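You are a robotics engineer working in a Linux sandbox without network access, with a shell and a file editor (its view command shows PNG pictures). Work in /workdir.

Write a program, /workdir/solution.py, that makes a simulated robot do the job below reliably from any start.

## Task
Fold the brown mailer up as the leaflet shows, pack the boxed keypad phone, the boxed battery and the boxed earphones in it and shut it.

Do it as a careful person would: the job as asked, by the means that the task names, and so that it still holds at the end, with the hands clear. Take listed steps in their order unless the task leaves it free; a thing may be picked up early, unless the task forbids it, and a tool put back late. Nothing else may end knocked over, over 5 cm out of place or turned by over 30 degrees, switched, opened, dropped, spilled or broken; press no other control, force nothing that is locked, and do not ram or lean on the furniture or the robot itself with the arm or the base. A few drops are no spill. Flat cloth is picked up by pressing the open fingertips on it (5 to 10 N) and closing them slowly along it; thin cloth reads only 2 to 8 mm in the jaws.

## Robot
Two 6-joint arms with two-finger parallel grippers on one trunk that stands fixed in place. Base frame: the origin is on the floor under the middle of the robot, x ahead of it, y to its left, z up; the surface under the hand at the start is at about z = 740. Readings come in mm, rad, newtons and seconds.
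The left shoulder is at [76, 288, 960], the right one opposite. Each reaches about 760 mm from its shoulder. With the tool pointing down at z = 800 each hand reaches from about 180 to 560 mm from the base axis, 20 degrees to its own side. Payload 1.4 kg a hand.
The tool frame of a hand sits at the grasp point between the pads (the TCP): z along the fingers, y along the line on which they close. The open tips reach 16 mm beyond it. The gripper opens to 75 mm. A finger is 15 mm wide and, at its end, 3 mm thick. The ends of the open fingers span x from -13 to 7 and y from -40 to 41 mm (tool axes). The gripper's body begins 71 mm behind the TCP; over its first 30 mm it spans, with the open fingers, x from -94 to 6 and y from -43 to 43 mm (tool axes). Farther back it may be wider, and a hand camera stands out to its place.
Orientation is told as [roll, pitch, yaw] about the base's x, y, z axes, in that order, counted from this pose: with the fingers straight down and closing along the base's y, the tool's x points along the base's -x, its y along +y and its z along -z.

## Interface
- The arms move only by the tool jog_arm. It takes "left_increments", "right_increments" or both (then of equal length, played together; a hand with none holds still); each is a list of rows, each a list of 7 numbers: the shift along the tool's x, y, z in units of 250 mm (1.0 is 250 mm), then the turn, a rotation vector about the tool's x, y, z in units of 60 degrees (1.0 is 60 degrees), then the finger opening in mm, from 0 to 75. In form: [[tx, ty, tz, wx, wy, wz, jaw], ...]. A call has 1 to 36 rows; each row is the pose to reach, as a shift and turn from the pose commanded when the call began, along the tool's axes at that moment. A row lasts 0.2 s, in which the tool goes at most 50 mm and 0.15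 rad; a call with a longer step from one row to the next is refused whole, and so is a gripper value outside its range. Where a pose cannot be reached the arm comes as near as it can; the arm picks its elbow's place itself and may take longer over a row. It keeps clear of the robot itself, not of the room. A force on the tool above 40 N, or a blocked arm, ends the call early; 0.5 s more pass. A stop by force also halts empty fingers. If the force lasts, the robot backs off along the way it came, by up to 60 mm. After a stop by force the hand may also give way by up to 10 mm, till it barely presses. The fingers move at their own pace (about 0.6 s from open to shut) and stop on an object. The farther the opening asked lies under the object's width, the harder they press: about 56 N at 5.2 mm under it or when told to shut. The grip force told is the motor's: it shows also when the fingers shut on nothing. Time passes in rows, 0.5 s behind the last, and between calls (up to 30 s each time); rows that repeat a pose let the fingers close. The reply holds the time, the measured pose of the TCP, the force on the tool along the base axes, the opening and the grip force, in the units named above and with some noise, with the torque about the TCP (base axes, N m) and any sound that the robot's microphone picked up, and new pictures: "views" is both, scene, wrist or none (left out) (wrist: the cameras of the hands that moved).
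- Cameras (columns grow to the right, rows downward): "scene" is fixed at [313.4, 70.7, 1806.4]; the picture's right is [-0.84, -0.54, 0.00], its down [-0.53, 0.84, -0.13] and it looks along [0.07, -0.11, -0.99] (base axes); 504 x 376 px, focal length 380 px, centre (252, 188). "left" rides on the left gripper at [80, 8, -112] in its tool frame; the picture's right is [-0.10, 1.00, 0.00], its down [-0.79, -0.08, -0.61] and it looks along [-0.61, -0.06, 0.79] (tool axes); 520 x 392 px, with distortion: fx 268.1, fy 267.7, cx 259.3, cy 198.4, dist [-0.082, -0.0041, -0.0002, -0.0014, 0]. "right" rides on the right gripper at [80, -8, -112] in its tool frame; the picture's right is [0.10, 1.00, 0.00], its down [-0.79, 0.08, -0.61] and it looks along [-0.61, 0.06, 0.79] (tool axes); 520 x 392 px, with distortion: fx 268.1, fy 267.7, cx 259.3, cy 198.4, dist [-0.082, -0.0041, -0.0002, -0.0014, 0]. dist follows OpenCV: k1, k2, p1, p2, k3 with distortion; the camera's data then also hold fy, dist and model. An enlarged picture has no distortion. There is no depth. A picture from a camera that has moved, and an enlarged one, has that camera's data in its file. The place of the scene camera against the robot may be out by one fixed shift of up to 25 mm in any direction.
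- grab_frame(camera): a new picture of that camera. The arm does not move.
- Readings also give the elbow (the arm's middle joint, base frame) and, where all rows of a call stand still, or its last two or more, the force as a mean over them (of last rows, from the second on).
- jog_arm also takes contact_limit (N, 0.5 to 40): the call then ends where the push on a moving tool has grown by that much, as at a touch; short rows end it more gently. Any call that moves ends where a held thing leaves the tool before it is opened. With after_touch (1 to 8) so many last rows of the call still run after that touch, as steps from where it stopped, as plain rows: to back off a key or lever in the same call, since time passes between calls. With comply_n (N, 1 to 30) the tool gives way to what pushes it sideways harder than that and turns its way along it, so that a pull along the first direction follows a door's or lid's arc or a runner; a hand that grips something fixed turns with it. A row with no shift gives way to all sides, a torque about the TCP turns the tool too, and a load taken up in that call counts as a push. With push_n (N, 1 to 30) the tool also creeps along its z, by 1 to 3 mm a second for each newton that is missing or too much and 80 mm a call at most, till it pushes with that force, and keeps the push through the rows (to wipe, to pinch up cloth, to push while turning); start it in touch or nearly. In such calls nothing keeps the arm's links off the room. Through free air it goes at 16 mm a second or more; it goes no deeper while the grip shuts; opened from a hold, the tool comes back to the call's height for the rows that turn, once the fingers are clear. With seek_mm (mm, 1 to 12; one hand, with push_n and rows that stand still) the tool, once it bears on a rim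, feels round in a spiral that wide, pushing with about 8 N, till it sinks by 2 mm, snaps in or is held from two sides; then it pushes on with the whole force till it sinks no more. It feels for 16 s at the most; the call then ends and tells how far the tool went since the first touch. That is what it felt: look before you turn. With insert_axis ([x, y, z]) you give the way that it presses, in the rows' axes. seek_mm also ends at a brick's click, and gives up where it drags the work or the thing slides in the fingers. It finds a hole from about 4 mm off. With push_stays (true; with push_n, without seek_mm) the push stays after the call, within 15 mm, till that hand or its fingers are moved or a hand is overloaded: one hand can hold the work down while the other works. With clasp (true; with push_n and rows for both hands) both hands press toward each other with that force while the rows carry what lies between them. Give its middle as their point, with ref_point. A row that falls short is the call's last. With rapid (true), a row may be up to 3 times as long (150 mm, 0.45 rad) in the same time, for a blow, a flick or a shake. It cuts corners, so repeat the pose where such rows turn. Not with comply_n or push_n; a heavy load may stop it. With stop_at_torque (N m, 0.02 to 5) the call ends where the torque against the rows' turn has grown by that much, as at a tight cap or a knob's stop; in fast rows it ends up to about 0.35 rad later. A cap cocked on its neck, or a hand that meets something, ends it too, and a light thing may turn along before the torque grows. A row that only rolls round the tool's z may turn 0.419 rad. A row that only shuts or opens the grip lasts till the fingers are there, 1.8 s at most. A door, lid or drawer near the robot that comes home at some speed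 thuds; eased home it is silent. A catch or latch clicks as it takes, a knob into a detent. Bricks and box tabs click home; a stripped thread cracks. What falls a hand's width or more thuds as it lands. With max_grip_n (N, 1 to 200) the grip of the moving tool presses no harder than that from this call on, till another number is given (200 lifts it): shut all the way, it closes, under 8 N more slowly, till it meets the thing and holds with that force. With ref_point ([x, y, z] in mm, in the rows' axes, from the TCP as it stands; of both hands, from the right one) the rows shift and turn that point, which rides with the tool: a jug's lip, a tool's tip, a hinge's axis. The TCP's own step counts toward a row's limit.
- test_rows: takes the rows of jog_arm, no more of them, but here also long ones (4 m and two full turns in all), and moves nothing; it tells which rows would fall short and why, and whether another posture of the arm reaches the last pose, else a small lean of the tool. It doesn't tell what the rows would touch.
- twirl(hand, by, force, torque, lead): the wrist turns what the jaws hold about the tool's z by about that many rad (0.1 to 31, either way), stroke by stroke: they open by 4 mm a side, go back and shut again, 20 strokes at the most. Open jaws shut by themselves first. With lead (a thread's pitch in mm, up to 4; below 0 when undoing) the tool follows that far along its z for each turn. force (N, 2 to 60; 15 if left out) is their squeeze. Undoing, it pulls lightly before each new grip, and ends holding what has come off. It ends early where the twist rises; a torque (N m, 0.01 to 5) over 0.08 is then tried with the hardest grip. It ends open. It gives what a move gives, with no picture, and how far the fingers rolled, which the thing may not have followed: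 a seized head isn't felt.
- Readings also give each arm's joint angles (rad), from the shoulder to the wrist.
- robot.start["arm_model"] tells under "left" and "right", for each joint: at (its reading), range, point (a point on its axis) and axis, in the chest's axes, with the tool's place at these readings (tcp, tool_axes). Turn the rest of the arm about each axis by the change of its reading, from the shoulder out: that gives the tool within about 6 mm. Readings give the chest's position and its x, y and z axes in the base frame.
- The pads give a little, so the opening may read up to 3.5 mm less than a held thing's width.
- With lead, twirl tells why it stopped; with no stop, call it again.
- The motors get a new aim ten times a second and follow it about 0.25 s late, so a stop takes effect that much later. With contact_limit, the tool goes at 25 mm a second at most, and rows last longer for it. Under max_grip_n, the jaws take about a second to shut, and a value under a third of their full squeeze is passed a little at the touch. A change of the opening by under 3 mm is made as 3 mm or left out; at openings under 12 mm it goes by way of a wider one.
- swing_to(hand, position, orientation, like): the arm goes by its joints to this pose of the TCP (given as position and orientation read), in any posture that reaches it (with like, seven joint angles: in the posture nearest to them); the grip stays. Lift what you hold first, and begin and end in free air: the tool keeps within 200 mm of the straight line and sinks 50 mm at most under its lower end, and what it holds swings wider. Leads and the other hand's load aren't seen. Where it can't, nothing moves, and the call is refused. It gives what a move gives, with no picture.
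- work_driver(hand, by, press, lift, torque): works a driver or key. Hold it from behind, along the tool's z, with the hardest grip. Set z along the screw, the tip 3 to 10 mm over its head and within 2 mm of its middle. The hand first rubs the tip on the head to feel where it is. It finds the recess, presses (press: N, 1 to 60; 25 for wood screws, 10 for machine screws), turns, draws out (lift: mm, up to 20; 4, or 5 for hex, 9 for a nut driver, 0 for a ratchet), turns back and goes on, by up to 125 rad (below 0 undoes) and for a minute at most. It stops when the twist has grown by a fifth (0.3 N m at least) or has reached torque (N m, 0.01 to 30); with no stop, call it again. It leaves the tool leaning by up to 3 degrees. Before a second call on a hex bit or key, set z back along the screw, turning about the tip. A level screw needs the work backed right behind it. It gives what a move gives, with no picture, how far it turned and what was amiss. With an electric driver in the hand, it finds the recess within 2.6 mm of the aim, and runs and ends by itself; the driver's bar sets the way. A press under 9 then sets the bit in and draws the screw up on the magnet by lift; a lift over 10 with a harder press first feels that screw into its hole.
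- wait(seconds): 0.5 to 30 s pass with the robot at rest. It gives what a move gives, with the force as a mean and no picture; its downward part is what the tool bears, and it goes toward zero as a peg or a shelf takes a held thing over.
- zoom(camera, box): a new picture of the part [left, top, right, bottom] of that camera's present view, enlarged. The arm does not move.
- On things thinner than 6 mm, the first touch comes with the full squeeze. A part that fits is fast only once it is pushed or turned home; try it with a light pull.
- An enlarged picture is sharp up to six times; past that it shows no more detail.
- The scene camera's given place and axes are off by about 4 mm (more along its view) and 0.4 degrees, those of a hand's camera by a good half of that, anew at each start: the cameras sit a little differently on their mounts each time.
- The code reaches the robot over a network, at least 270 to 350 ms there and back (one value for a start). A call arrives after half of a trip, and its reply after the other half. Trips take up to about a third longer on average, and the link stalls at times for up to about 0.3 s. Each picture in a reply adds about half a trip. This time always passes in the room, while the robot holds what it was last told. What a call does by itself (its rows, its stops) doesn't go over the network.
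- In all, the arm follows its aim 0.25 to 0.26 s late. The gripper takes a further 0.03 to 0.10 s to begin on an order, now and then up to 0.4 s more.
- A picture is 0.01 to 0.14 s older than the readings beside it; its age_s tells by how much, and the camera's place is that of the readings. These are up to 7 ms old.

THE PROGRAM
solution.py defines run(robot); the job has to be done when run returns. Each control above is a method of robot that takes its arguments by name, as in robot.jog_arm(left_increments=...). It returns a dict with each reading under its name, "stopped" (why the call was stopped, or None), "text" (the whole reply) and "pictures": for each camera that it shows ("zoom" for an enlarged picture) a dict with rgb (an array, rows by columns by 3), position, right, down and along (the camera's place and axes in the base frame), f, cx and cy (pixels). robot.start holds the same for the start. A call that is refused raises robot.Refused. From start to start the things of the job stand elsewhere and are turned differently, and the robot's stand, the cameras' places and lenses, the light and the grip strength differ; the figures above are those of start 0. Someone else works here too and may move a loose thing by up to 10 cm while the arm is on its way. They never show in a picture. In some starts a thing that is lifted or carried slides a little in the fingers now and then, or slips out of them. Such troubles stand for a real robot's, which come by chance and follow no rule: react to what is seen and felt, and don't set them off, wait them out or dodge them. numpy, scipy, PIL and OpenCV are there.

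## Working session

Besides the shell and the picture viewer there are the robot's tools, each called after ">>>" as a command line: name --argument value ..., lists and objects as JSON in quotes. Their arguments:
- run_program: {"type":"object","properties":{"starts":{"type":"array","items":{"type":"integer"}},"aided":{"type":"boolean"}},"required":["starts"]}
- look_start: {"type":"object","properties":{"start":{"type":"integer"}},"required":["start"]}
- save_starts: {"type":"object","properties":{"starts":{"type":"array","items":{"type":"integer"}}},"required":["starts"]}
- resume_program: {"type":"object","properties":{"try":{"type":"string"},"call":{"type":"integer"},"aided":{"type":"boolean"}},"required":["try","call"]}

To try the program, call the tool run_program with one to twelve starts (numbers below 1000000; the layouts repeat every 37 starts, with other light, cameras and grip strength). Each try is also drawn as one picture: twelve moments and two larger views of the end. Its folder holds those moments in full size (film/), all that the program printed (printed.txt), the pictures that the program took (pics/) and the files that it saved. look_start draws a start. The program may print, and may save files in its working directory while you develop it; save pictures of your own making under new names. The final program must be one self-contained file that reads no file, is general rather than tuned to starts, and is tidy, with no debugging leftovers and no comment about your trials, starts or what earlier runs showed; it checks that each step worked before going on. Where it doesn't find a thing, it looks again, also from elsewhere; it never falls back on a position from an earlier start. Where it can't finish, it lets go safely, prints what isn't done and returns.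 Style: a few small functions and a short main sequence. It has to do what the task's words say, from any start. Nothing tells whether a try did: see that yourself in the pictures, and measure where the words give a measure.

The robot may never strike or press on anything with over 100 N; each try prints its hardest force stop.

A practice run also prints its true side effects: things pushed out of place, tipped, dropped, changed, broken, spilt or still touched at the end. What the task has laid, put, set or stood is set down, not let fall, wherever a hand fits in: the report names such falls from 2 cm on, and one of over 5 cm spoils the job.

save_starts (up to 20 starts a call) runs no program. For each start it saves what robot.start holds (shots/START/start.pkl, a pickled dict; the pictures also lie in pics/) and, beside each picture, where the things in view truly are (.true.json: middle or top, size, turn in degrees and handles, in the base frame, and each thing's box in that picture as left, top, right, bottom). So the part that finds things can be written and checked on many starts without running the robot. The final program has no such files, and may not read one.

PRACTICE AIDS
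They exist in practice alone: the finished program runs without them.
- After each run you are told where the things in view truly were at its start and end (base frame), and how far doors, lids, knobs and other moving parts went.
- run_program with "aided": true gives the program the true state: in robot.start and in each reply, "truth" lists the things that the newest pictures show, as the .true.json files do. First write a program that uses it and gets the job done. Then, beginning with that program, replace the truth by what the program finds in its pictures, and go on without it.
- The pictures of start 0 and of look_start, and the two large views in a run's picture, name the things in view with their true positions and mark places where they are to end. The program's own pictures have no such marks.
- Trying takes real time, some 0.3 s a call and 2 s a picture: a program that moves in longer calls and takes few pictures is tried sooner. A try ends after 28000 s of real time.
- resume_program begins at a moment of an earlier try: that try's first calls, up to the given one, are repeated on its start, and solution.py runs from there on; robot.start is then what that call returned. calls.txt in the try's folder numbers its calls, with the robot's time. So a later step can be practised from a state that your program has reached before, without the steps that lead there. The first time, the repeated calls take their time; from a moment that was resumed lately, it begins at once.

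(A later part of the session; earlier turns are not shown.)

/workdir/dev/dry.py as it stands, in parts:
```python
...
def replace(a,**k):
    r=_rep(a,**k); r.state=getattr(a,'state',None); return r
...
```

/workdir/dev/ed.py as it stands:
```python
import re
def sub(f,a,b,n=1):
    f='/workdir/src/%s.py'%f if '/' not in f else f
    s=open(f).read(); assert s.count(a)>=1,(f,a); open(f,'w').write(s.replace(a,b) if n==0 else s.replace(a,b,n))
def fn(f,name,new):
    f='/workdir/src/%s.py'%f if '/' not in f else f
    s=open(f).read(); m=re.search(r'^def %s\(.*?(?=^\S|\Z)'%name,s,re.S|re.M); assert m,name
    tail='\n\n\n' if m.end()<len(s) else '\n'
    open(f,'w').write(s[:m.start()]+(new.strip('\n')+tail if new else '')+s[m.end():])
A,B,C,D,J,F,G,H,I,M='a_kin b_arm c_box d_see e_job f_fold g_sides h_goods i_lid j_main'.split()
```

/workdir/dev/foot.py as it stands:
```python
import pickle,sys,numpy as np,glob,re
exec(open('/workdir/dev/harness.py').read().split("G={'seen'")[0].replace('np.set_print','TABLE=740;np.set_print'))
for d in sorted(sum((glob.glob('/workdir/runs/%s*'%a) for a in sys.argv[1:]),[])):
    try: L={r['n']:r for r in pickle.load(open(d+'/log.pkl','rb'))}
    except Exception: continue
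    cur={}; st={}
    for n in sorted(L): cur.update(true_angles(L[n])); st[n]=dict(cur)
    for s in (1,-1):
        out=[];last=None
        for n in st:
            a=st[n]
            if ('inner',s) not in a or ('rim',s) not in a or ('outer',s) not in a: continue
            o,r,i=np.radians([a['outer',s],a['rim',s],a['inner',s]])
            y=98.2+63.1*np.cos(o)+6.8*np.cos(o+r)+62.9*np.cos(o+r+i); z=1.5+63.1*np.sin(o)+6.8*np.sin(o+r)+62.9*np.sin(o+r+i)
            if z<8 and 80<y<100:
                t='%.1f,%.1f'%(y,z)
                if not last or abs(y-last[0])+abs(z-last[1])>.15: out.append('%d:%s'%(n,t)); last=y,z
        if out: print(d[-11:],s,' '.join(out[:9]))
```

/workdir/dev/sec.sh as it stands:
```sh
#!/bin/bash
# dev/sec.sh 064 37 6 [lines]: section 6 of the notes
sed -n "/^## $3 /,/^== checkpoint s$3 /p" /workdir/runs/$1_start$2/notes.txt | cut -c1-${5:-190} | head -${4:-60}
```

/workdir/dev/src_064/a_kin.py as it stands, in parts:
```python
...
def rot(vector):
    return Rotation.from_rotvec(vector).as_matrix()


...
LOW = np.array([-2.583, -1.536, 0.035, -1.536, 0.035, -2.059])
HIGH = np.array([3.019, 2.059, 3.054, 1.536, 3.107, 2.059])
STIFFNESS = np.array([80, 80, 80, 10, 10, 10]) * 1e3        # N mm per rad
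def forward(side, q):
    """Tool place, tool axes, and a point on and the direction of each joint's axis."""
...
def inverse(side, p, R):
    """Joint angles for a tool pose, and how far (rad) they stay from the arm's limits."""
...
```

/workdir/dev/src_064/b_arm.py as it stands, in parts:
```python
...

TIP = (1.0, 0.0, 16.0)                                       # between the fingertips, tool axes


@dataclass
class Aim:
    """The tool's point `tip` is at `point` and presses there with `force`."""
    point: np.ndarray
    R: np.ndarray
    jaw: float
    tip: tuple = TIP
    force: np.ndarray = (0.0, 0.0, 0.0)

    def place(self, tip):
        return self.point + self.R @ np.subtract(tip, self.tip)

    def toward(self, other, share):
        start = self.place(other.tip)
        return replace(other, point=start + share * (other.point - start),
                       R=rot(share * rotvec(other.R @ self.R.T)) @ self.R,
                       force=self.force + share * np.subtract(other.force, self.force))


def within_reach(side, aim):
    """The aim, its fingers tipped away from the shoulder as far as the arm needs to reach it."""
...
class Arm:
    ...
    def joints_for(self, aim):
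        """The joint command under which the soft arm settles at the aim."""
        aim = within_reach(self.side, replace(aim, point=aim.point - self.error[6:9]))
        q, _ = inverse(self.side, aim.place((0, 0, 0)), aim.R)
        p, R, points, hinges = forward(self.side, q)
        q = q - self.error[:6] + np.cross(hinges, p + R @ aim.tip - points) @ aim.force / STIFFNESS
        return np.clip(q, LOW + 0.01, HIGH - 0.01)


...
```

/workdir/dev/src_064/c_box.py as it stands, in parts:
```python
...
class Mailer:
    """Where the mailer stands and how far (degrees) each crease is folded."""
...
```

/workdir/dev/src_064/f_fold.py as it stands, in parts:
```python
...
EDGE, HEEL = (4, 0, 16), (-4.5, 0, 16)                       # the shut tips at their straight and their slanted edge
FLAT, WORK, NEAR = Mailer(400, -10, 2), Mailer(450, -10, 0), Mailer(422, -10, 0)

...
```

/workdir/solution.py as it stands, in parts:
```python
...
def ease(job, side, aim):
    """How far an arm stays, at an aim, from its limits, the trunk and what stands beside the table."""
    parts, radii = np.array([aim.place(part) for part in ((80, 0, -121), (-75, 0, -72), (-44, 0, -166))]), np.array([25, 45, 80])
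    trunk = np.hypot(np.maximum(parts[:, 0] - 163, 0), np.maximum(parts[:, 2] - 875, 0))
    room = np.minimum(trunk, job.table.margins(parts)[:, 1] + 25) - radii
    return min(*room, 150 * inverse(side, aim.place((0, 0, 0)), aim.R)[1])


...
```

```bash
cd /workdir; python dev/foot.py 063 064 | cut -c1-170; diff <(sed -n '/^ROLL/,/^def seat/p' dev/src_063/g_sides.py) <(sed -n '/^ROLL/,/^def seat/p' src/g_sides.py)
```

```text
/063_start0 1 358:85.3,4.3 359:91.9,4.3
063_start12 1 372:80.9,4.4 373:91.9,3.7 374:90.7,3.1 375:90.8,3.0 378:90.7,2.8 379:91.9,2.6 380:90.7,2.6 390:90.6,2.7
063_start12 -1 431:91.9,3.6 432:90.6,3.0 433:90.7,2.9 436:90.7,2.7 437:91.9,2.5 438:90.7,2.5 483:90.8,2.5
064_start37 1 469:80.9,4.4 470:81.1,4.4 471:81.4,4.4 472:81.7,4.4 520:85.7,6.5 521:89.9,5.5 522:90.8,5.3 523:91.8,4.9 558:86.0,6.4
064_start38 1 362:85.3,4.3 363:85.9,4.3 365:86.3,4.3 366:86.5,4.3 367:86.9,4.3 368:86.6,4.3 462:87.3,4.8 463:91.8,4.3 465:91.9,4.2
064_start42 1 391:85.2,4.3 394:91.9,4.1 395:91.9,3.9 397:90.7,3.5 401:90.7,2.8 402:91.9,2.6 403:90.7,2.6 487:90.6,2.7
064_start42 -1 454:87.7,4.2 456:87.4,4.3 457:87.8,4.3 458:88.5,4.2 459:88.9,4.2 460:88.0,4.2 469:87.9,4.2 475:87.7,4.2 523:87.5,4.3
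064_start46 1 356:85.8,4.3 359:86.5,4.3 361:86.9,4.3 362:86.7,4.3 366:86.4,4.3 487:82.0,7.7 682:85.3,6.5 683:91.8,5.3 684:91.8,5.0
064_start49 1 350:84.1,4.4 351:84.4,4.4 352:91.9,4.0 383:85.2,4.6 384:91.9,4.2 385:91.8,4.0 472:86.0,6.1 473:91.8,5.2 474:91.8,5.0
064_start54 1 356:85.4,4.3 357:86.1,4.3 358:86.3,4.3 359:86.6,4.3 361:87.1,4.3 466:87.3,5.2 467:91.8,4.6 469:91.9,4.5 573:86.2,5.3
064_start57 1 365:85.8,4.3 368:91.8,4.0 464:85.4,5.8 465:91.7,5.1 503:85.1,6.0 504:91.7,5.1 505:91.8,4.9 542:85.1,6.0 543:91.9,5.1
064_start68 1 341:88.1,4.2 344:91.8,4.1 345:91.8,2.9 347:90.6,3.0 352:91.8,2.7 353:90.7,2.8
064_start68 -1 405:90.7,2.9 408:91.9,2.8 411:90.7,2.8 415:90.6,2.8 416:91.9,2.6 417:90.7,2.5 426:90.6,2.6 463:90.8,2.5 578:90.5,2.5
064_start71 1 389:90.3,4.1 392:91.8,4.1 393:91.9,2.9 395:90.8,3.0 399:90.6,2.8 400:91.9,2.6 401:90.7,2.6
064_start71 -1 453:90.6,2.9 456:91.9,2.8 457:91.8,2.6 459:90.7,2.6 464:91.9,2.1 465:90.6,2.1
9c9
<     """Stand the outer wall up, curl the inner one down inside it with one finger, and pinch the two together."""
---
>     """Stand the outer wall up and curl the inner one down inside it with one finger."""
12a13,26
>     rest, curl = job.box.angle["outer", side], job.box.angle["rim", side] + job.box.angle["inner", side]
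>     if curl < 40:
>         job.move({side: [finger(rest, 10, -50, 0, 0, 0, -18, 260)]})
>         job.move({side: [finger(rest, 10, -55, 0, 0, 0, -18)]}, 12); note('under', side)
>         rows = [(rest + 15, 15, -55, 0, 0.7, -0.8, -6)] + ROLL
>     else:
>         curl = min(curl, 115)
>         behind = finger(rest, curl, -35, 75, 0, 0, -10)
>         job.move({side: shifted(job, side, behind, (0, 35, 50), (0, 0, 0))}, 20); note('again', side)
>         rows = [(72, curl, -25, 58, 1.2, 1, -1.5), (90, curl, -10, 55, 0.5, 2, -1.5)] + [row for row in ROLL if row[1] > curl + 5]
>     for row in rows:
>         job.follow({side: [finger(*row)]}, [side], step=15, most=5, slack=4 + (row[1] < 100))
>         if row[1] in (25, 90, 130, 160) or curl > 40: note('%d %d' % row[:2], side)
> 
14c28,30
<     def pinch(jaw, down=0.5, z=20):
---
> def pinch_side(job, side):
>     """Pinch the two walls lightly and slide down them, which draws the inner one's tabs into the floor."""
>     def pinch(jaw, down=0.5, z=24):
16,25c32,37
<     rest = job.box.angle["outer", side]
<     job.move({side: [finger(rest, 10, -50, 0, 0, 0, -18, 260)]})
<     job.move({side: [finger(rest, 10, -55, 0, 0, 0, -18)]}, 12); note('under', side)
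<     for row in [(rest + 15, 15, -55, 0, 0.7, -0.8, -6)] + ROLL:
<         job.follow({side: [finger(*row)]}, [side], step=15, most=5, slack=4 + (row[1] < 100))
<         if row[1] in (25, 90, 130, 160): note('%d %d' % row[:2], side)
<     job.move({side: [pinch(20)] * 2 + [pinch(13)] * 3})
<     job.move({side: [pinch(7)] * 4}); note('7', side)
<     job.move({side: [pinch(7, 0)] + [pinch(20, 0)] * 4 + [pinch(20, 0, 90)]}); note('up', side)
<     job.box.angle.update({("outer", side): 90, ("rim", side): 80, ("inner", side): 99})
---
>     job.move({side: [pinch(20)] * 2 + [pinch(14)] * 3}); note('14', side)
>     job.move({side: [pinch(0, 2)] * 7}, max_grip_n=8); note('shut', side)
>     job.move({side: [pinch(0, 18)] * 3}); note('slid', side)
>     job.move({side: [pinch(0, 2, job.box.local(side, job.arms[side].tip())[2])] * 2}); note('eased', side)
>     job.move({side: [replace(job.arms[side].aim, jaw=20)] * 4 + [pinch(20, 0, 90)]}, max_grip_n=200); note('up', side)
>     job.box.angle.update({("outer", side): 90, ("rim", side): 80, ("inner", side): 99, BACK: 87, FRONT: 88})
```

```bash
cd /workdir; cat > /tmp/a.py <<'E'
import pickle,re,glob
for d in sorted(glob.glob('runs/064_*')+glob.glob('runs/063_*')):
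    L={r['n']:r for r in pickle.load(open(d+'/log.pkl','rb'))}; out=[]
    for l in open(d+'/notes.txt'):
        m=re.match(r'(\d+) (14|shut|slid|eased|7) ([lr])\(([^)]*)\) F\(([^)]*)\)',l)
        if m:
            r=L[int(m[1])]; s={'l':'left','r':'right'}[m[3]]
            out.append(('\n  ' if m[2] in('14','7') else '')+'%s %s w%.1f g%.1f (%s)'%(m[3],m[2],r[s+'_grip_width'],r[s+'_grip_force'],m[4]))
    if out: print(d[-2:],' | '.join(out[:8]))
E
python /tmp/a.py; grep -l max_grip dev/*.py
```

```text
t0 
  l 7 w8.6 g34.1 (-21 91 23)
12 
  l 7 w9.0 g18.5 (-20 92 24) | 
  r 7 w8.8 g23.5 (-20 93 23)
37 
  l 14 w16.0 g19.5 (-21 86 25) | l shut w16.0 g7.2 (-20 88 25) | l slid w16.3 g9.8 (-23 89 20) | l eased w16.3 g8.2 (-20 87 21) | 
  l 14 w18.2 g44.3 (-16 86 50) | l shut w9.5 g5.8 (-18 93 29) | l slid w9.1 g5.0 (-29 96 8) | l eased w9.1 g4.8 (-26 94 8)
38 
  l 14 w12.9 g6.4 (-20 90 24) | l shut w12.9 g5.6 (-20 90 24) | l slid w12.9 g6.4 (-25 90 16) | l eased w12.9 g5.3 (-21 90 18) | 
  l 14 w12.9 g0.3 (-21 91 22) | l shut w9.0 g7.3 (-21 93 22) | l slid w9.4 g7.3 (-25 93 15) | l eased w9.4 g7.9 (-21 93 17)
42 
  l 14 w13.9 g1.0 (-19 90 25) | l shut w9.0 g19.2 (-19 92 24) | l slid w9.0 g19.8 (-22 93 21) | l eased w9.0 g19.7 (-19 92 23) | 
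  r 14 w14.9 g0.6 (-21 92 23) | r shut w11.8 g5.2 (-21 92 23) | r slid w11.8 g6.0 (-26 94 12) | r eased w11.5 g4.7 (-24 91 11)
46 
  l 14 w13.3 g2.1 (-20 90 25) | l shut w12.6 g4.4 (-20 90 25) | l slid w12.9 g6.0 (-25 91 16) | l eased w12.8 g6.0 (-21 90 17) | 
  l 14 w22.6 g52.7 (-16 88 52) | l shut w22.9 g11.3 (-16 88 52) | l slid w22.6 g8.8 (-20 91 43) | l eased w11.5 g6.7 (-15 92 46)
49 
  l 14 w14.1 g6.8 (-20 89 24) | l shut w14.1 g5.3 (-21 89 24) | l slid w8.7 g29.7 (-30 93 4) | l eased w8.7 g28.8 (-27 92 5) | 
  l 14 w14.4 g0.8 (-21 89 22) | l shut w9.1 g7.4 (-21 91 21) | l slid w9.1 g8.8 (-25 92 16) | l eased w9.1 g9.3 (-21 91 17)
54 
  l 14 w12.7 g6.5 (-21 89 25) | l shut w12.4 g6.0 (-21 90 24) | l slid w12.7 g6.9 (-25 91 17) | l eased w12.4 g6.7 (-21 90 19) | 
  l 14 w12.7 g0.7 (-20 90 23) | l shut w9.0 g9.1 (-21 92 22) | l slid w9.0 g9.2 (-24 93 18) | l eased w9.1 g9.5 (-21 92 20)
57 
  l 14 w13.0 g4.6 (-20 90 24) | l shut w8.6 g30.8 (-20 92 24) | l slid w8.6 g31.3 (-24 92 21) | l eased w8.6 g30.7 (-20 92 24) | 
  l 14 w14.0 g0.9 (-19 91 23) | l shut w9.0 g5.2 (-20 93 22) | l slid w8.6 g32.3 (-23 94 19) | l eased w8.6 g33.1 (-20 93 22)
68 
  l 14 w13.9 g0.2 (-20 92 24) | l shut w9.2 g9.4 (-21 93 24) | l slid w9.3 g10.1 (-24 93 19) | l eased w9.2 g10.4 (-21 92 21) | 
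  r 14 w13.9 g0.1 (-23 95 22) | r shut w8.8 g31.4 (-24 94 21) | r slid w8.8 g30.9 (-27 94 18) | r eased w8.8 g30.9 (-23 94 21)
71 
  l 14 w14.0 g0.6 (-22 94 24) | l shut w9.0 g11.8 (-22 94 24) | l slid w9.0 g35.3 (-25 95 20) | l eased w9.0 g35.6 (-22 94 22) | 
  r 14 w13.7 g0.0 (-24 94 24) | r shut w9.4 g7.4 (-24 94 23) | r slid w9.4 g7.5 (-29 95 13) | r eased w9.4 g6.5 (-25 94 14)
```

```bash
cd /workdir; dev/sec.sh 064 49 6 44 150; echo; python dev/tr.py 064:68 336 347 l oL rL iL bac beL feL;
```

```text
## 6 folding the left wall
302  see 541 (423.7 -10.6) -0.3 /(426 -17) -1 oL=0.6/0.3
306  see 260 (423.6 -10.0) -0.4 /(425 -17) -1 bac=73.8/73.4
316 square l(49 122 118) F(-1.3 0.3 -0.1) r(-61 47 38) F(0.3 -1.8 -13.0) w3 M(425 -17) h-1 t2 wL=6.1 fro=92.3 bac=92.3
317 off l(76 185 117) F(0.3 -0.0 0.2) M(425 -17) h-1 t0 fro=90.4 wL=1.5 bac=84 lid=1.4
320 lifted l(-33 146 114) F(-0.3 -1.1 0.5) w56 r(-61 47 38) F(0.4 -1.8 -13.1) w3 M(426 -17) h-1 t0 iL=8.5 rL=13.7 feL=87.3 oL=55.5 beL=81.9 bac=82.2
322  see 252 (422.7 -7.0) -0.5 /(426 -17) -1 oL=24.1/None rL=6.5/5.2
324 under l(-21 213 42) F(0.4 -1.4 -0.7)  iL=1 rL=5.2 oL=23.7 feL=83.6 beL=80.5
336 88 25 l(-23 83 115) F(-0.1 -0.8 -0.7)  iL=4.3 rL=9.5 feL=89.8 oL=90.3 beL=89.9 bac=80.2
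342 90 90 l(-19 46 69) F(0.5 0.1 -3.9) w58  rL=75.2 iL=17.2 oL=87.7
346 90 130 l(-22 52 36) F(-0.3 1.3 -1.7) w46  iL=56.7 rL=77.4
349 90 160 l(-21 72 24) F(0.6 1.1 -3.0) w27  iL=83 oL=88.8
350 14 l(-20 89 24) F(-0.0 0.8 -0.0) w14  iL=100.4 rL=72.6
351 shut l(-21 89 24) F(0.1 0.9 -1.5) w14  
352 slid l(-30 93 4) F(-2.9 2.6 -6.5) w9 M(425 -16) h-1 t0 iL=109.7 rL=70.4
353 eased l(-27 92 5) F(1.7 0.7 -3.7) w9  
354 up l(-21 92 88) F(0.1 0.0 0.7) w20 M(426 -16) h-1 t0 iL=63.7 rL=43.9 feL=87.1 oL=51.2 beL=81.1 bac=81.7
356  see 327 (422.0 -5.2) -0.2 /(426 -16) -1 oL=48.7/50.7
357  see 334 (421.9 -5.4) -0.1 /(426 -16) -1 oL=68.3/50.7 rL=60.3/43.8 iL=40.3/63.6
361  see 183 (420.7 -5.4) -0.3 /(424 -16) -1 bac=86.4/81.1
370 square l(48 122 119) F(-2.5 -0.6 -0.8) r(-60 48 37) F(-0.1 -1.6 -12.1) w3 M(423 -15) h-1 t2 wL=6.1 fro=92.3 beL=87.1 oL=48.4 bac=90.5 feL=88.3
371 off l(77 185 118) F(0.5 -0.3 0.0) M(423 -15) h-1 t0 fro=90 wL=1.5 bac=83.9 beL=81.2 feL=86.6
372 again l(-20 74 87) F(0.4 -1.0 -1.1) w74  
373 72 100 l(-21 67 72) F(-0.6 -0.1 -0.1) w58  iL=67 rL=46.2 feL=87.7 oL=62 beL=83.4 bac=81.9
375 90 100 l(-22 49 62) F(-0.3 -0.9 -2.1) w55  rL=44.8 feL=88.9 oL=79.6 beL=108.2 bac=83.6
377 90 120 l(-23 50 42) F(0.4 -0.1 -2.5) w50  iL=83 rL=48.4 oL=83.7 beL=88.6 bac=85.1
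378 90 130 l(-22 53 36) F(0.4 0.5 -2.0) w46  iL=87.5 rL=50.2 oL=85.4
379 90 140 l(-22 59 30) F(0.0 0.4 -1.0) w40  iL=88.7 oL=87 rL=57.9
380 90 150 l(-21 65 25) F(-0.2 0.8 -0.2) w34  iL=92.1 oL=87.9 rL=61.7
382 90 160 l(-21 73 23) F(-0.1 1.2 -0.3) w27  iL=97.9 rL=65.3
383 14 l(-21 89 22) F(-0.3 0.7 0.9) w14  iL=105.4 rL=68.5
384 shut l(-21 91 21) F(-0.4 0.9 0.1) w9  iL=111.2
385 slid l(-25 92 16) F(-1.3 1.4 -13.1) w9  iL=109.9 rL=70.1
386 eased l(-21 91 17) F(0.3 0.8 -2.3) w9  
387 up l(-25 90 88) F(0.3 0.4 0.4) w20 M(424 -15) h-1 t0 iL=65.6 feL=87 rL=43.8 oL=51.3 beL=81.4 bac=83.1
389  see 381 (419.5 -3.4) 0.0 /(423 -15) -1 oL=48.4/50.8
390  see 360 (419.3 -3.5) 0.1 /(423 -15) -1 oL=48.5/50.8 rL=55.3/43.8 iL=54.5/65.5
394  see 202 (418.9 -3.8) -0.0 /(423 -15) -1 bac=85.5/82.5
403 square l(48 123 118) F(-2.6 -0.6 -0.5) r(-60 47 38) F(0.2 -2.0 -13.3) w3 M(422 -14) h0 t3 wL=7.1 fro=92.3 beL=87.2 oL=48.9 bac=90.6 feL=88.3
404 off l(74 186 117) F(0.5 -0.4 -0.0) M(422 -14) h0 t0 fro=90 wL=1.5 bac=83.9 beL=81.3 feL=86.6
405 again l(-22 98 82) F(0.1 -0.2 -0.2) w75  
408 72 109 l(-22 64 68) F(0.6 -2.1 -3.1) w58  iL=68.7 rL=46 feL=87.9 oL=65.1 beL=99.3 bac=82.8
415 90 109 l(-21 47 58) F(2.1 -2.4 -7.4) w55  iL=69.9 rL=43.8 feL=89 oL=81.3 beL=133.2 bac=91.9
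419 90 120 l(-21 48 57) F(4.5 -2.7 -12.5) w54  iL=79.1 rL=35.8 beL=129.7 wL=2.8

336 648s  l(-20 80 37) w46 oL=90.0 rL=82.2 iL=52.3 bac=83.5 beL=89.6 feL=89.6 M(443 -14) 0 
337 650s  l(-20 81 33) w40 oL=89.8 rL=87.2 iL=53.4 bac=84.0 beL=89.5 feL=89.6 M(443 -14) 0 
338 651s  l(-21 82 31) w40 oL=89.8 rL=89.3 iL=53.4 bac=84.2 beL=89.5 feL=89.6 M(443 -14) 0 
339 652s  l(-21 84 27) w34 oL=88.9 rL=91.6 iL=58.4 bac=84.5 beL=89.4 feL=89.5 M(443 -14) 0 
340 654s  l(-21 88 23) w27 oL=89.0 rL=92.8 iL=67.2 bac=84.8 beL=89.5 feL=89.5 M(443 -14) 0 
341 656s  l(-21 93 26) w14 oL=89.7 rL=69.7 iL=106.9 bac=84.6 beL=89.5 feL=89.5 M(445 -13) 0 
342 658s  l(-21 93 25) w14 oL=89.7 rL=69.7 iL=106.8 bac=84.6 beL=89.5 feL=89.5 M(444 -14) 0 
343 659s  l(-20 95 24) w14 oL=89.7 rL=69.6 iL=106.9 bac=84.6 beL=89.5 feL=89.5 M(444 -14) 0 
344 662s  l(-21 95 24) w9 oL=90.0 rL=69.1 iL=110.9 bac=84.6 beL=89.6 feL=89.6 M(444 -13) 0 
345 664s  l(-24 96 19) w9 oL=89.7 rL=80.2 iL=100.1 bac=87.4 beL=89.5 feL=89.5 M(444 -13) 0 click, click
346 667s  l(-21 95 21) w9 oL=89.7 rL=80.2 iL=100.1 bac=87.7 beL=89.5 feL=89.5 M(444 -13) 0 
347 669s  l(-22 96 90) w20 oL=89.6 rL=79.6 iL=99.6 bac=87.8 beL=89.5 feL=89.5 M(444 -13) 0 
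```

```bash
cd /workdir; for s in 37 38 42 45 46 49 54 56 57 68 71; do echo -n "$s: "; dev/sec.sh 064 $s 2 200 200 | grep -E "^[0-9]+ (170|155) | see .*bac" | sed -E 's/ see [0-9]+ \([^)]*\) [-0-9.]+ \/\([^)]*\) -?[0-9]+//; s/M\([^)]*\) h-?[0-9]+//; s/ r\(.*F\([^)]*\)//; s/ (be|w|fe|o|r|i)[LR]=[-0-9.\/]+//g; s/^[0-9]+ //' | tail -3 | tr '\n' '|'; echo; done; grep -h "square" runs/064_*/notes.txt | grep -o "t[0-9] .*" | head -5
```

```text
37: 155 l(21 27 28) F(-6.1 -1.4 -8.0)  t0 bac=143.6|170 l(17 28 23) F(-5.9 -3.2 -18.3)  bac=149.3| bac=87.4/87.4|
38: 155 l(19 25 30) F(-4.5 -0.5 -11.2)  bac=145.1|170 l(16 25 24) F(-3.8 -1.2 -18.8)  bac=150.1| bac=87.9/88.1|
42: 155 l(3 30 28) F(-4.8 -0.7 -8.9)  t0 bac=143.1|170 l(7 29 22) F(-1.3 -2.8 -19.4)  bac=147.3| bac=85.9/85.6|
45: 155 l(21 27 30) F(-4.7 -2.3 -11.6)  bac=145.6|170 l(19 27 26) F(-4.2 -3.8 -19.3)  t0 bac=150.7| bac=88.3/88.5|
46: 155 l(20 25 29) F(-4.5 -0.8 -10.8)  bac=144.5|170 l(17 25 24) F(-4.1 -1.3 -18.9)  bac=149.9| bac=88.0/87.9|
49: 155 l(-1 30 28) F(-4.3 -0.7 -8.5)  t0 bac=142.7|170 l(9 29 19) F(-1.1 -1.7 -16.3)  bac=143.8| bac=83.2/83.1|
54: 155 l(21 26 29) F(-5.3 -0.8 -9.7)  bac=142.8|170 l(17 26 23) F(-5.0 -2.1 -18.2)  bac=148.8| bac=86.7/86.6|
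56: 155 l(21 27 29) F(-5.0 -1.2 -9.8)  bac=143.9|170 l(18 27 23) F(-4.8 -3.2 -19.1)  t0 bac=149.8| bac=87.7/87.9|
57: 155 l(21 26 28) F(-5.2 -1.2 -9.2)  bac=143.3|170 l(17 26 23) F(-5.1 -2.3 -18.3)  bac=148.7| bac=86.6/86.6|
68: 155 l(7 28 29) F(-4.8 0.1 -10.5)  t0 bac=143.3|170 l(4 28 22) F(0.0 -1.2 -19.3)  t0 bac=148.6| bac=87.3/87.1|
71: 155 l(21 28 28) F(-5.7 -1.7 -9.5)  bac=144.2|170 l(19 27 24) F(-5.5 -4.8 -19.0)  bac=149.7| bac=87.7/87.9|
t2 wL=5.7 fro=92 bac=92.3
t3 wL=5.1 fro=92.3 beL=87.6 oL=49 bac=91.1
t2 wL=12.8 fro=92.3 beL=86 oL=49.7 bac=89.2 feL=88.3
t2 wL=13.8 fro=92.3 beL=85.7 oL=49.7 bac=88.8 feL=88.3
t2 wL=13 fro=92.3 beL=86 oL=49.8 bac=89.2
```

```bash
cd /workdir; for s in 37 38 42 46 49 54 57 68 71; do echo -n "$s: "; dev/sec.sh 064 $s 3 200 200 | grep -E "^[0-9]+ (peak) | see .*fro" | sed -E 's/ see [0-9]+ \([^)]*\) [-0-9.]+ \/\([^)]*\) -?[0-9]+//; s/M\([^)]*\) h-?[0-9]+//; s/ r\(.*F\([^)]*\)//; s/ (be|w|fe|o|r|i)[LR]=[-0-9.\/]+//g; s/^[0-9]+ //' | tail -3 | tr '\n' '|'; echo; done; dev/sec.sh 064 71 2 200 200 | tail -14 | cut -c1-170; python dev/tr.py 064:71 130 146 l bac lid wL wR beL beR tuc
```

```text
37:  fro=33.7/35.4|peak l(-14 62 18) F(6.5 -6.3 -16.3)  t0 fro=160| fro=82.2/None|
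38:  fro=38.3/38.3|peak l(-13 63 16) F(5.8 -6.6 -15.6)  t0 fro=158.9| fro=93.0/None|
42:  fro=38.9/37.7|peak l(-19 62 15) F(8.1 -6.8 -17.5)  t0 fro=160.1| fro=93.9/None|
46:  fro=48.9/38.1|peak l(-9 61 18) F(4.7 -5.2 -15.6)  t0 fro=158.4| fro=91.4/None|
49:  fro=37.9/35.3|peak l(-13 61 16) F(6.0 -5.6 -15.6)  t0 fro=158.9| fro=92.0/None|
54:  fro=32.7/34.4|peak l(-13 59 16) F(5.7 -4.4 -14.9)  t0 fro=158.4| fro=96.1/None|
57:  fro=45.6/37.0|peak l(-13 59 17) F(6.4 -5.6 -16.5)  t0 fro=159.5| fro=82.6/None|
68:  fro=34.5/34.3|peak l(-12 63 16) F(6.0 -6.3 -15.7)  t0 bac=82.1 fro=156.1| fro=92.9/None|
71:  fro=34.2/34.6|peak l(-14 63 16) F(6.5 -6.9 -16.5)  t0 fro=158.7| fro=92.4/None|
107 122 l(-2 108 110) F(-1.2 -0.2 -0.9) r(8 158 1) F(0.8 -2.1 -13.2) M(395 -12) h-2 t1 wL=5.2 oR=1 oL=-5.3 lid=5 rL=2.5
111 132 l(2 68 70) F(-1.4 0.2 -1.2) r(8 158 0) F(0.8 -2.1 -13.4)  wL=1.5 beL=3.6 oL=-2.3 bac=130.7
115 142 l(23 28 37) F(-1.5 -2.4 -6.1) r(8 158 0) F(0.8 -2.1 -13.4) M(394 -12) h-2 t0 bac=137.3 beR=-4.2 lid=1.6 beL=-3.5 oL=0
119 155 l(-3 29 28) F(-4.2 -0.8 -9.0) r(8 158 1) F(0.8 -2.0 -13.4) M(371 -12) h6 t0 bac=142.7 beR=-13.3 beL=-14.4
120 170 l(5 29 20) F(-0.9 -1.2 -15.4) r(8 158 1) F(0.8 -1.9 -13.3) M(369 -12) h7 t0 beR=-16.2 beL=-17.1
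122  see 137 (357.5 -13.8) 10.0 /(359 -12) 10 bac=82.0/82.3 beL=-3.5/-1.4 beR=-2.9/-2.6
129 122 l(-4 108 109) F(-0.6 -0.7 -0.9) r(9 158 0) F(0.6 -2.2 -13.5) M(359 -12) h10 t0 beR=-2.6 beL=-1.4 rL=1
133 132 l(1 69 73) F(-0.9 -0.4 -1.8) r(10 158 0) F(0.6 -2.2 -13.5)  bac=130.3
136 142 l(18 35 42) F(-0.9 -2.7 -6.9) r(10 158 0) F(0.6 -2.2 -13.5)  bac=137.7 beR=-5.2 beL=-4.9
140 155 l(21 28 28) F(-5.7 -1.7 -9.5) r(10 158 0) F(0.6 -2.2 -13.5)  bac=144.2 beR=-17.2 beL=-17.9
144 170 l(19 27 24) F(-5.5 -4.8 -19.0) r(10 158 0) F(0.7 -2.2 -13.5)  bac=149.7 beR=-32.2 beL=-32.3
146  see 137 (348.9 -12.4) 12.9 /(351 -12) 13 bac=87.7/87.9 beL=-16.1/-13.7 beR=-32.0/-14.1
   real 735
== checkpoint s2 147 t=324
130 294s  l(11 94 101) w0 bac=None lid=1.7 wL=1.4 wR=0.0 beL=-1.4 beR=-2.6 tuc=None M(359 -12) 10 
131 296s  l(15 86 91) w0 bac=None lid=1.7 wL=1.4 wR=0.0 beL=-1.4 beR=-2.6 tuc=None M(359 -12) 10 
132 297s  l(14 74 81) w0 bac=127.9 lid=1.7 wL=1.4 wR=0.0 beL=-1.4 beR=-2.6 tuc=None M(359 -12) 10 
133 298s  l(15 64 73) w0 bac=130.3 lid=1.7 wL=1.4 wR=0.0 beL=-1.4 beR=-2.6 tuc=None M(359 -12) 10 
134 300s  l(19 51 61) w0 bac=133.2 lid=1.7 wL=1.4 wR=0.0 beL=-1.4 beR=-2.6 tuc=None M(359 -12) 10 
135 301s  l(23 41 52) w0 bac=136.3 lid=2.1 wL=1.4 wR=0.0 beL=-2.4 beR=-3.1 tuc=None M(359 -12) 10 
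136 302s  l(29 28 43) w0 bac=137.7 lid=1.2 wL=1.4 wR=0.0 beL=-4.9 beR=-5.2 tuc=None M(359 -12) 10 
137 304s  l(35 19 32) w0 bac=140.5 lid=1.7 wL=1.4 wR=0.0 beL=-8.5 beR=-8.5 tuc=None M(359 -12) 10 
138 305s  l(34 20 31) w0 bac=142.0 lid=1.7 wL=1.4 wR=0.0 beL=-12.1 beR=-11.7 tuc=None M(359 -12) 10 
139 306s  l(32 20 30) w0 bac=143.5 lid=1.7 wL=1.4 wR=0.0 beL=-15.8 beR=-15.2 tuc=None M(359 -12) 10 
140 307s  l(31 21 30) w0 bac=144.2 lid=1.7 wL=1.4 wR=0.0 beL=-17.9 beR=-17.2 tuc=None M(359 -12) 10 
141 308s  l(31 20 27) w0 bac=146.2 lid=1.7 wL=1.3 wR=0.0 beL=-21.4 beR=-20.9 tuc=None M(359 -12) 10 
142 309s  l(30 20 26) w0 bac=147.9 lid=1.7 wL=1.3 wR=0.0 beL=-26.4 beR=-26.2 tuc=None M(359 -12) 10 
143 310s  l(29 20 25) w0 bac=149.0 lid=1.7 wL=1.3 wR=0.0 beL=-29.4 beR=-29.3 tuc=None M(359 -12) 10 
144 311s  l(29 20 25) w0 bac=149.7 lid=1.7 wL=1.3 wR=0.0 beL=-32.3 beR=-32.2 tuc=None M(359 -12) 10 
145 318s  l(101 172 124) w0 bac=None lid=None wL=1.3 wR=0.0 beL=-13.7 beR=-14.1 tuc=None M(351 -12) 13 
146 320s  l(-10 189 170) w0 bac=87.9 lid=None wL=1.3 wR=0.0 beL=-13.7 beR=-14.1 tuc=None M(351 -12) 13 
```

```bash
cd /workdir/dev && cat > /tmp/e.py <<'E'
from ed import *
sub(B,'''    """The tool's point `tip` is at `point` and presses there with `force`."""''','''    """The tool's point `tip` is at `point` and presses there with `force` and `torque`."""''')
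sub(B,'''    force: np.ndarray = (0.0, 0.0, 0.0)
''','''    force: np.ndarray = (0.0, 0.0, 0.0)
    torque: np.ndarray = (0.0, 0.0, 0.0)
''')
sub(B,'''                       force=self.force + share * np.subtract(other.force, self.force))
''','''                       force=self.force + share * np.subtract(other.force, self.force),
                       torque=self.torque + share * np.subtract(other.torque, self.torque))


def from_trunk(points):
    """How far points of the room stay from the robot's stand."""
    return np.hypot(np.maximum(points[:, 0] - 163, 0), np.maximum(points[:, 2] - 875, 0))
''')
sub(B,'''        """The joint command under which the soft arm settles at the aim."""
        aim = within_reach(self.side, replace(aim, point=aim.point - self.error[6:9]))
        q, _ = inverse(self.side, aim.place((0, 0, 0)), aim.R)
        p, R, points, hinges = forward(self.side, q)
        q = q - self.error[:6] + np.cross(hinges, p + R @ aim.tip - points) @ aim.force / STIFFNESS
        return np.clip(q, LOW + 0.01, HIGH - 0.01)
''','''        """The joint command under which the soft arm settles at the aim, tipped as far as it must be to clear the stand."""
        aim = within_reach(self.side, replace(aim, point=aim.point - self.error[6:9]))
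        for _ in range(16):
            q, _ = inverse(self.side, aim.place((0, 0, 0)), aim.R)
            p, R, points, hinges = forward(self.side, q)
            load = np.cross(hinges, p + R @ aim.tip - points) @ aim.force + hinges @ aim.torque
            q = np.clip(q - self.error[:6] + load / STIFFNESS, LOW + 0.01, HIGH - 0.01)
            p, R, _, _ = forward(self.side, q)
            if from_trunk(p + CORNERS @ R.T).min() > 34:
                break
            aim = replace(aim, R=rot(np.radians([0, 1, 0])) @ aim.R)
        return q
''')
sub(B,'''# between the fingertips, tool axes
''','''# between the fingertips, tool axes
CORNERS = np.array([(80, 0, -121), (-80, 32, -72), (-80, -32, -72), (-44, 0, -166)])     # camera, body and wrist of a hand
''')
sub(H,'''    trunk = np.hypot(np.maximum(parts[:, 0] - 163, 0), np.maximum(parts[:, 2] - 875, 0))
    room = np.minimum(trunk, job''','''    room = np.minimum(from_trunk(parts), job''')
sub(F,'Mailer(450, -10, 0)','Mailer(462, -10, 0)')
E
PYTHONPATH=. python /tmp/e.py; cd ..; for o in 0,0,0 14,0,4 -14,0,-4; do echo "OFF $o"; OFF=$o TR=30 ./dry x23 2>&1 | grep -E "^(pry|push_front|push_back|hold_front)" | grep -E " m[-0]| dq" | cut -c1-150; done
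```

```text
OFF 0,0,0
push_back:166 r m-0.97[0:trunk+3]
push_front:187 l m0.19[0:q3+0]
OFF 14,0,4
pry:133 l m0.13[0:q4+0] l.tip-feL=-6@0
pry:134 l m0.19[0:q4+0] l.tip-feL=-13@2
push_front:187 l m0.19[0:q3+0]
OFF -14,0,-4
push_back:166 r m-0.99[0:trunk+3]
push_back:168 r m-0.98[0:trunk+0]
push_back:168 l m0.09[7:q4+0]
push_front:187 l m-0.97[0:trunk+0]
push_front:188 l m-0.97[0:trunk+0]
```

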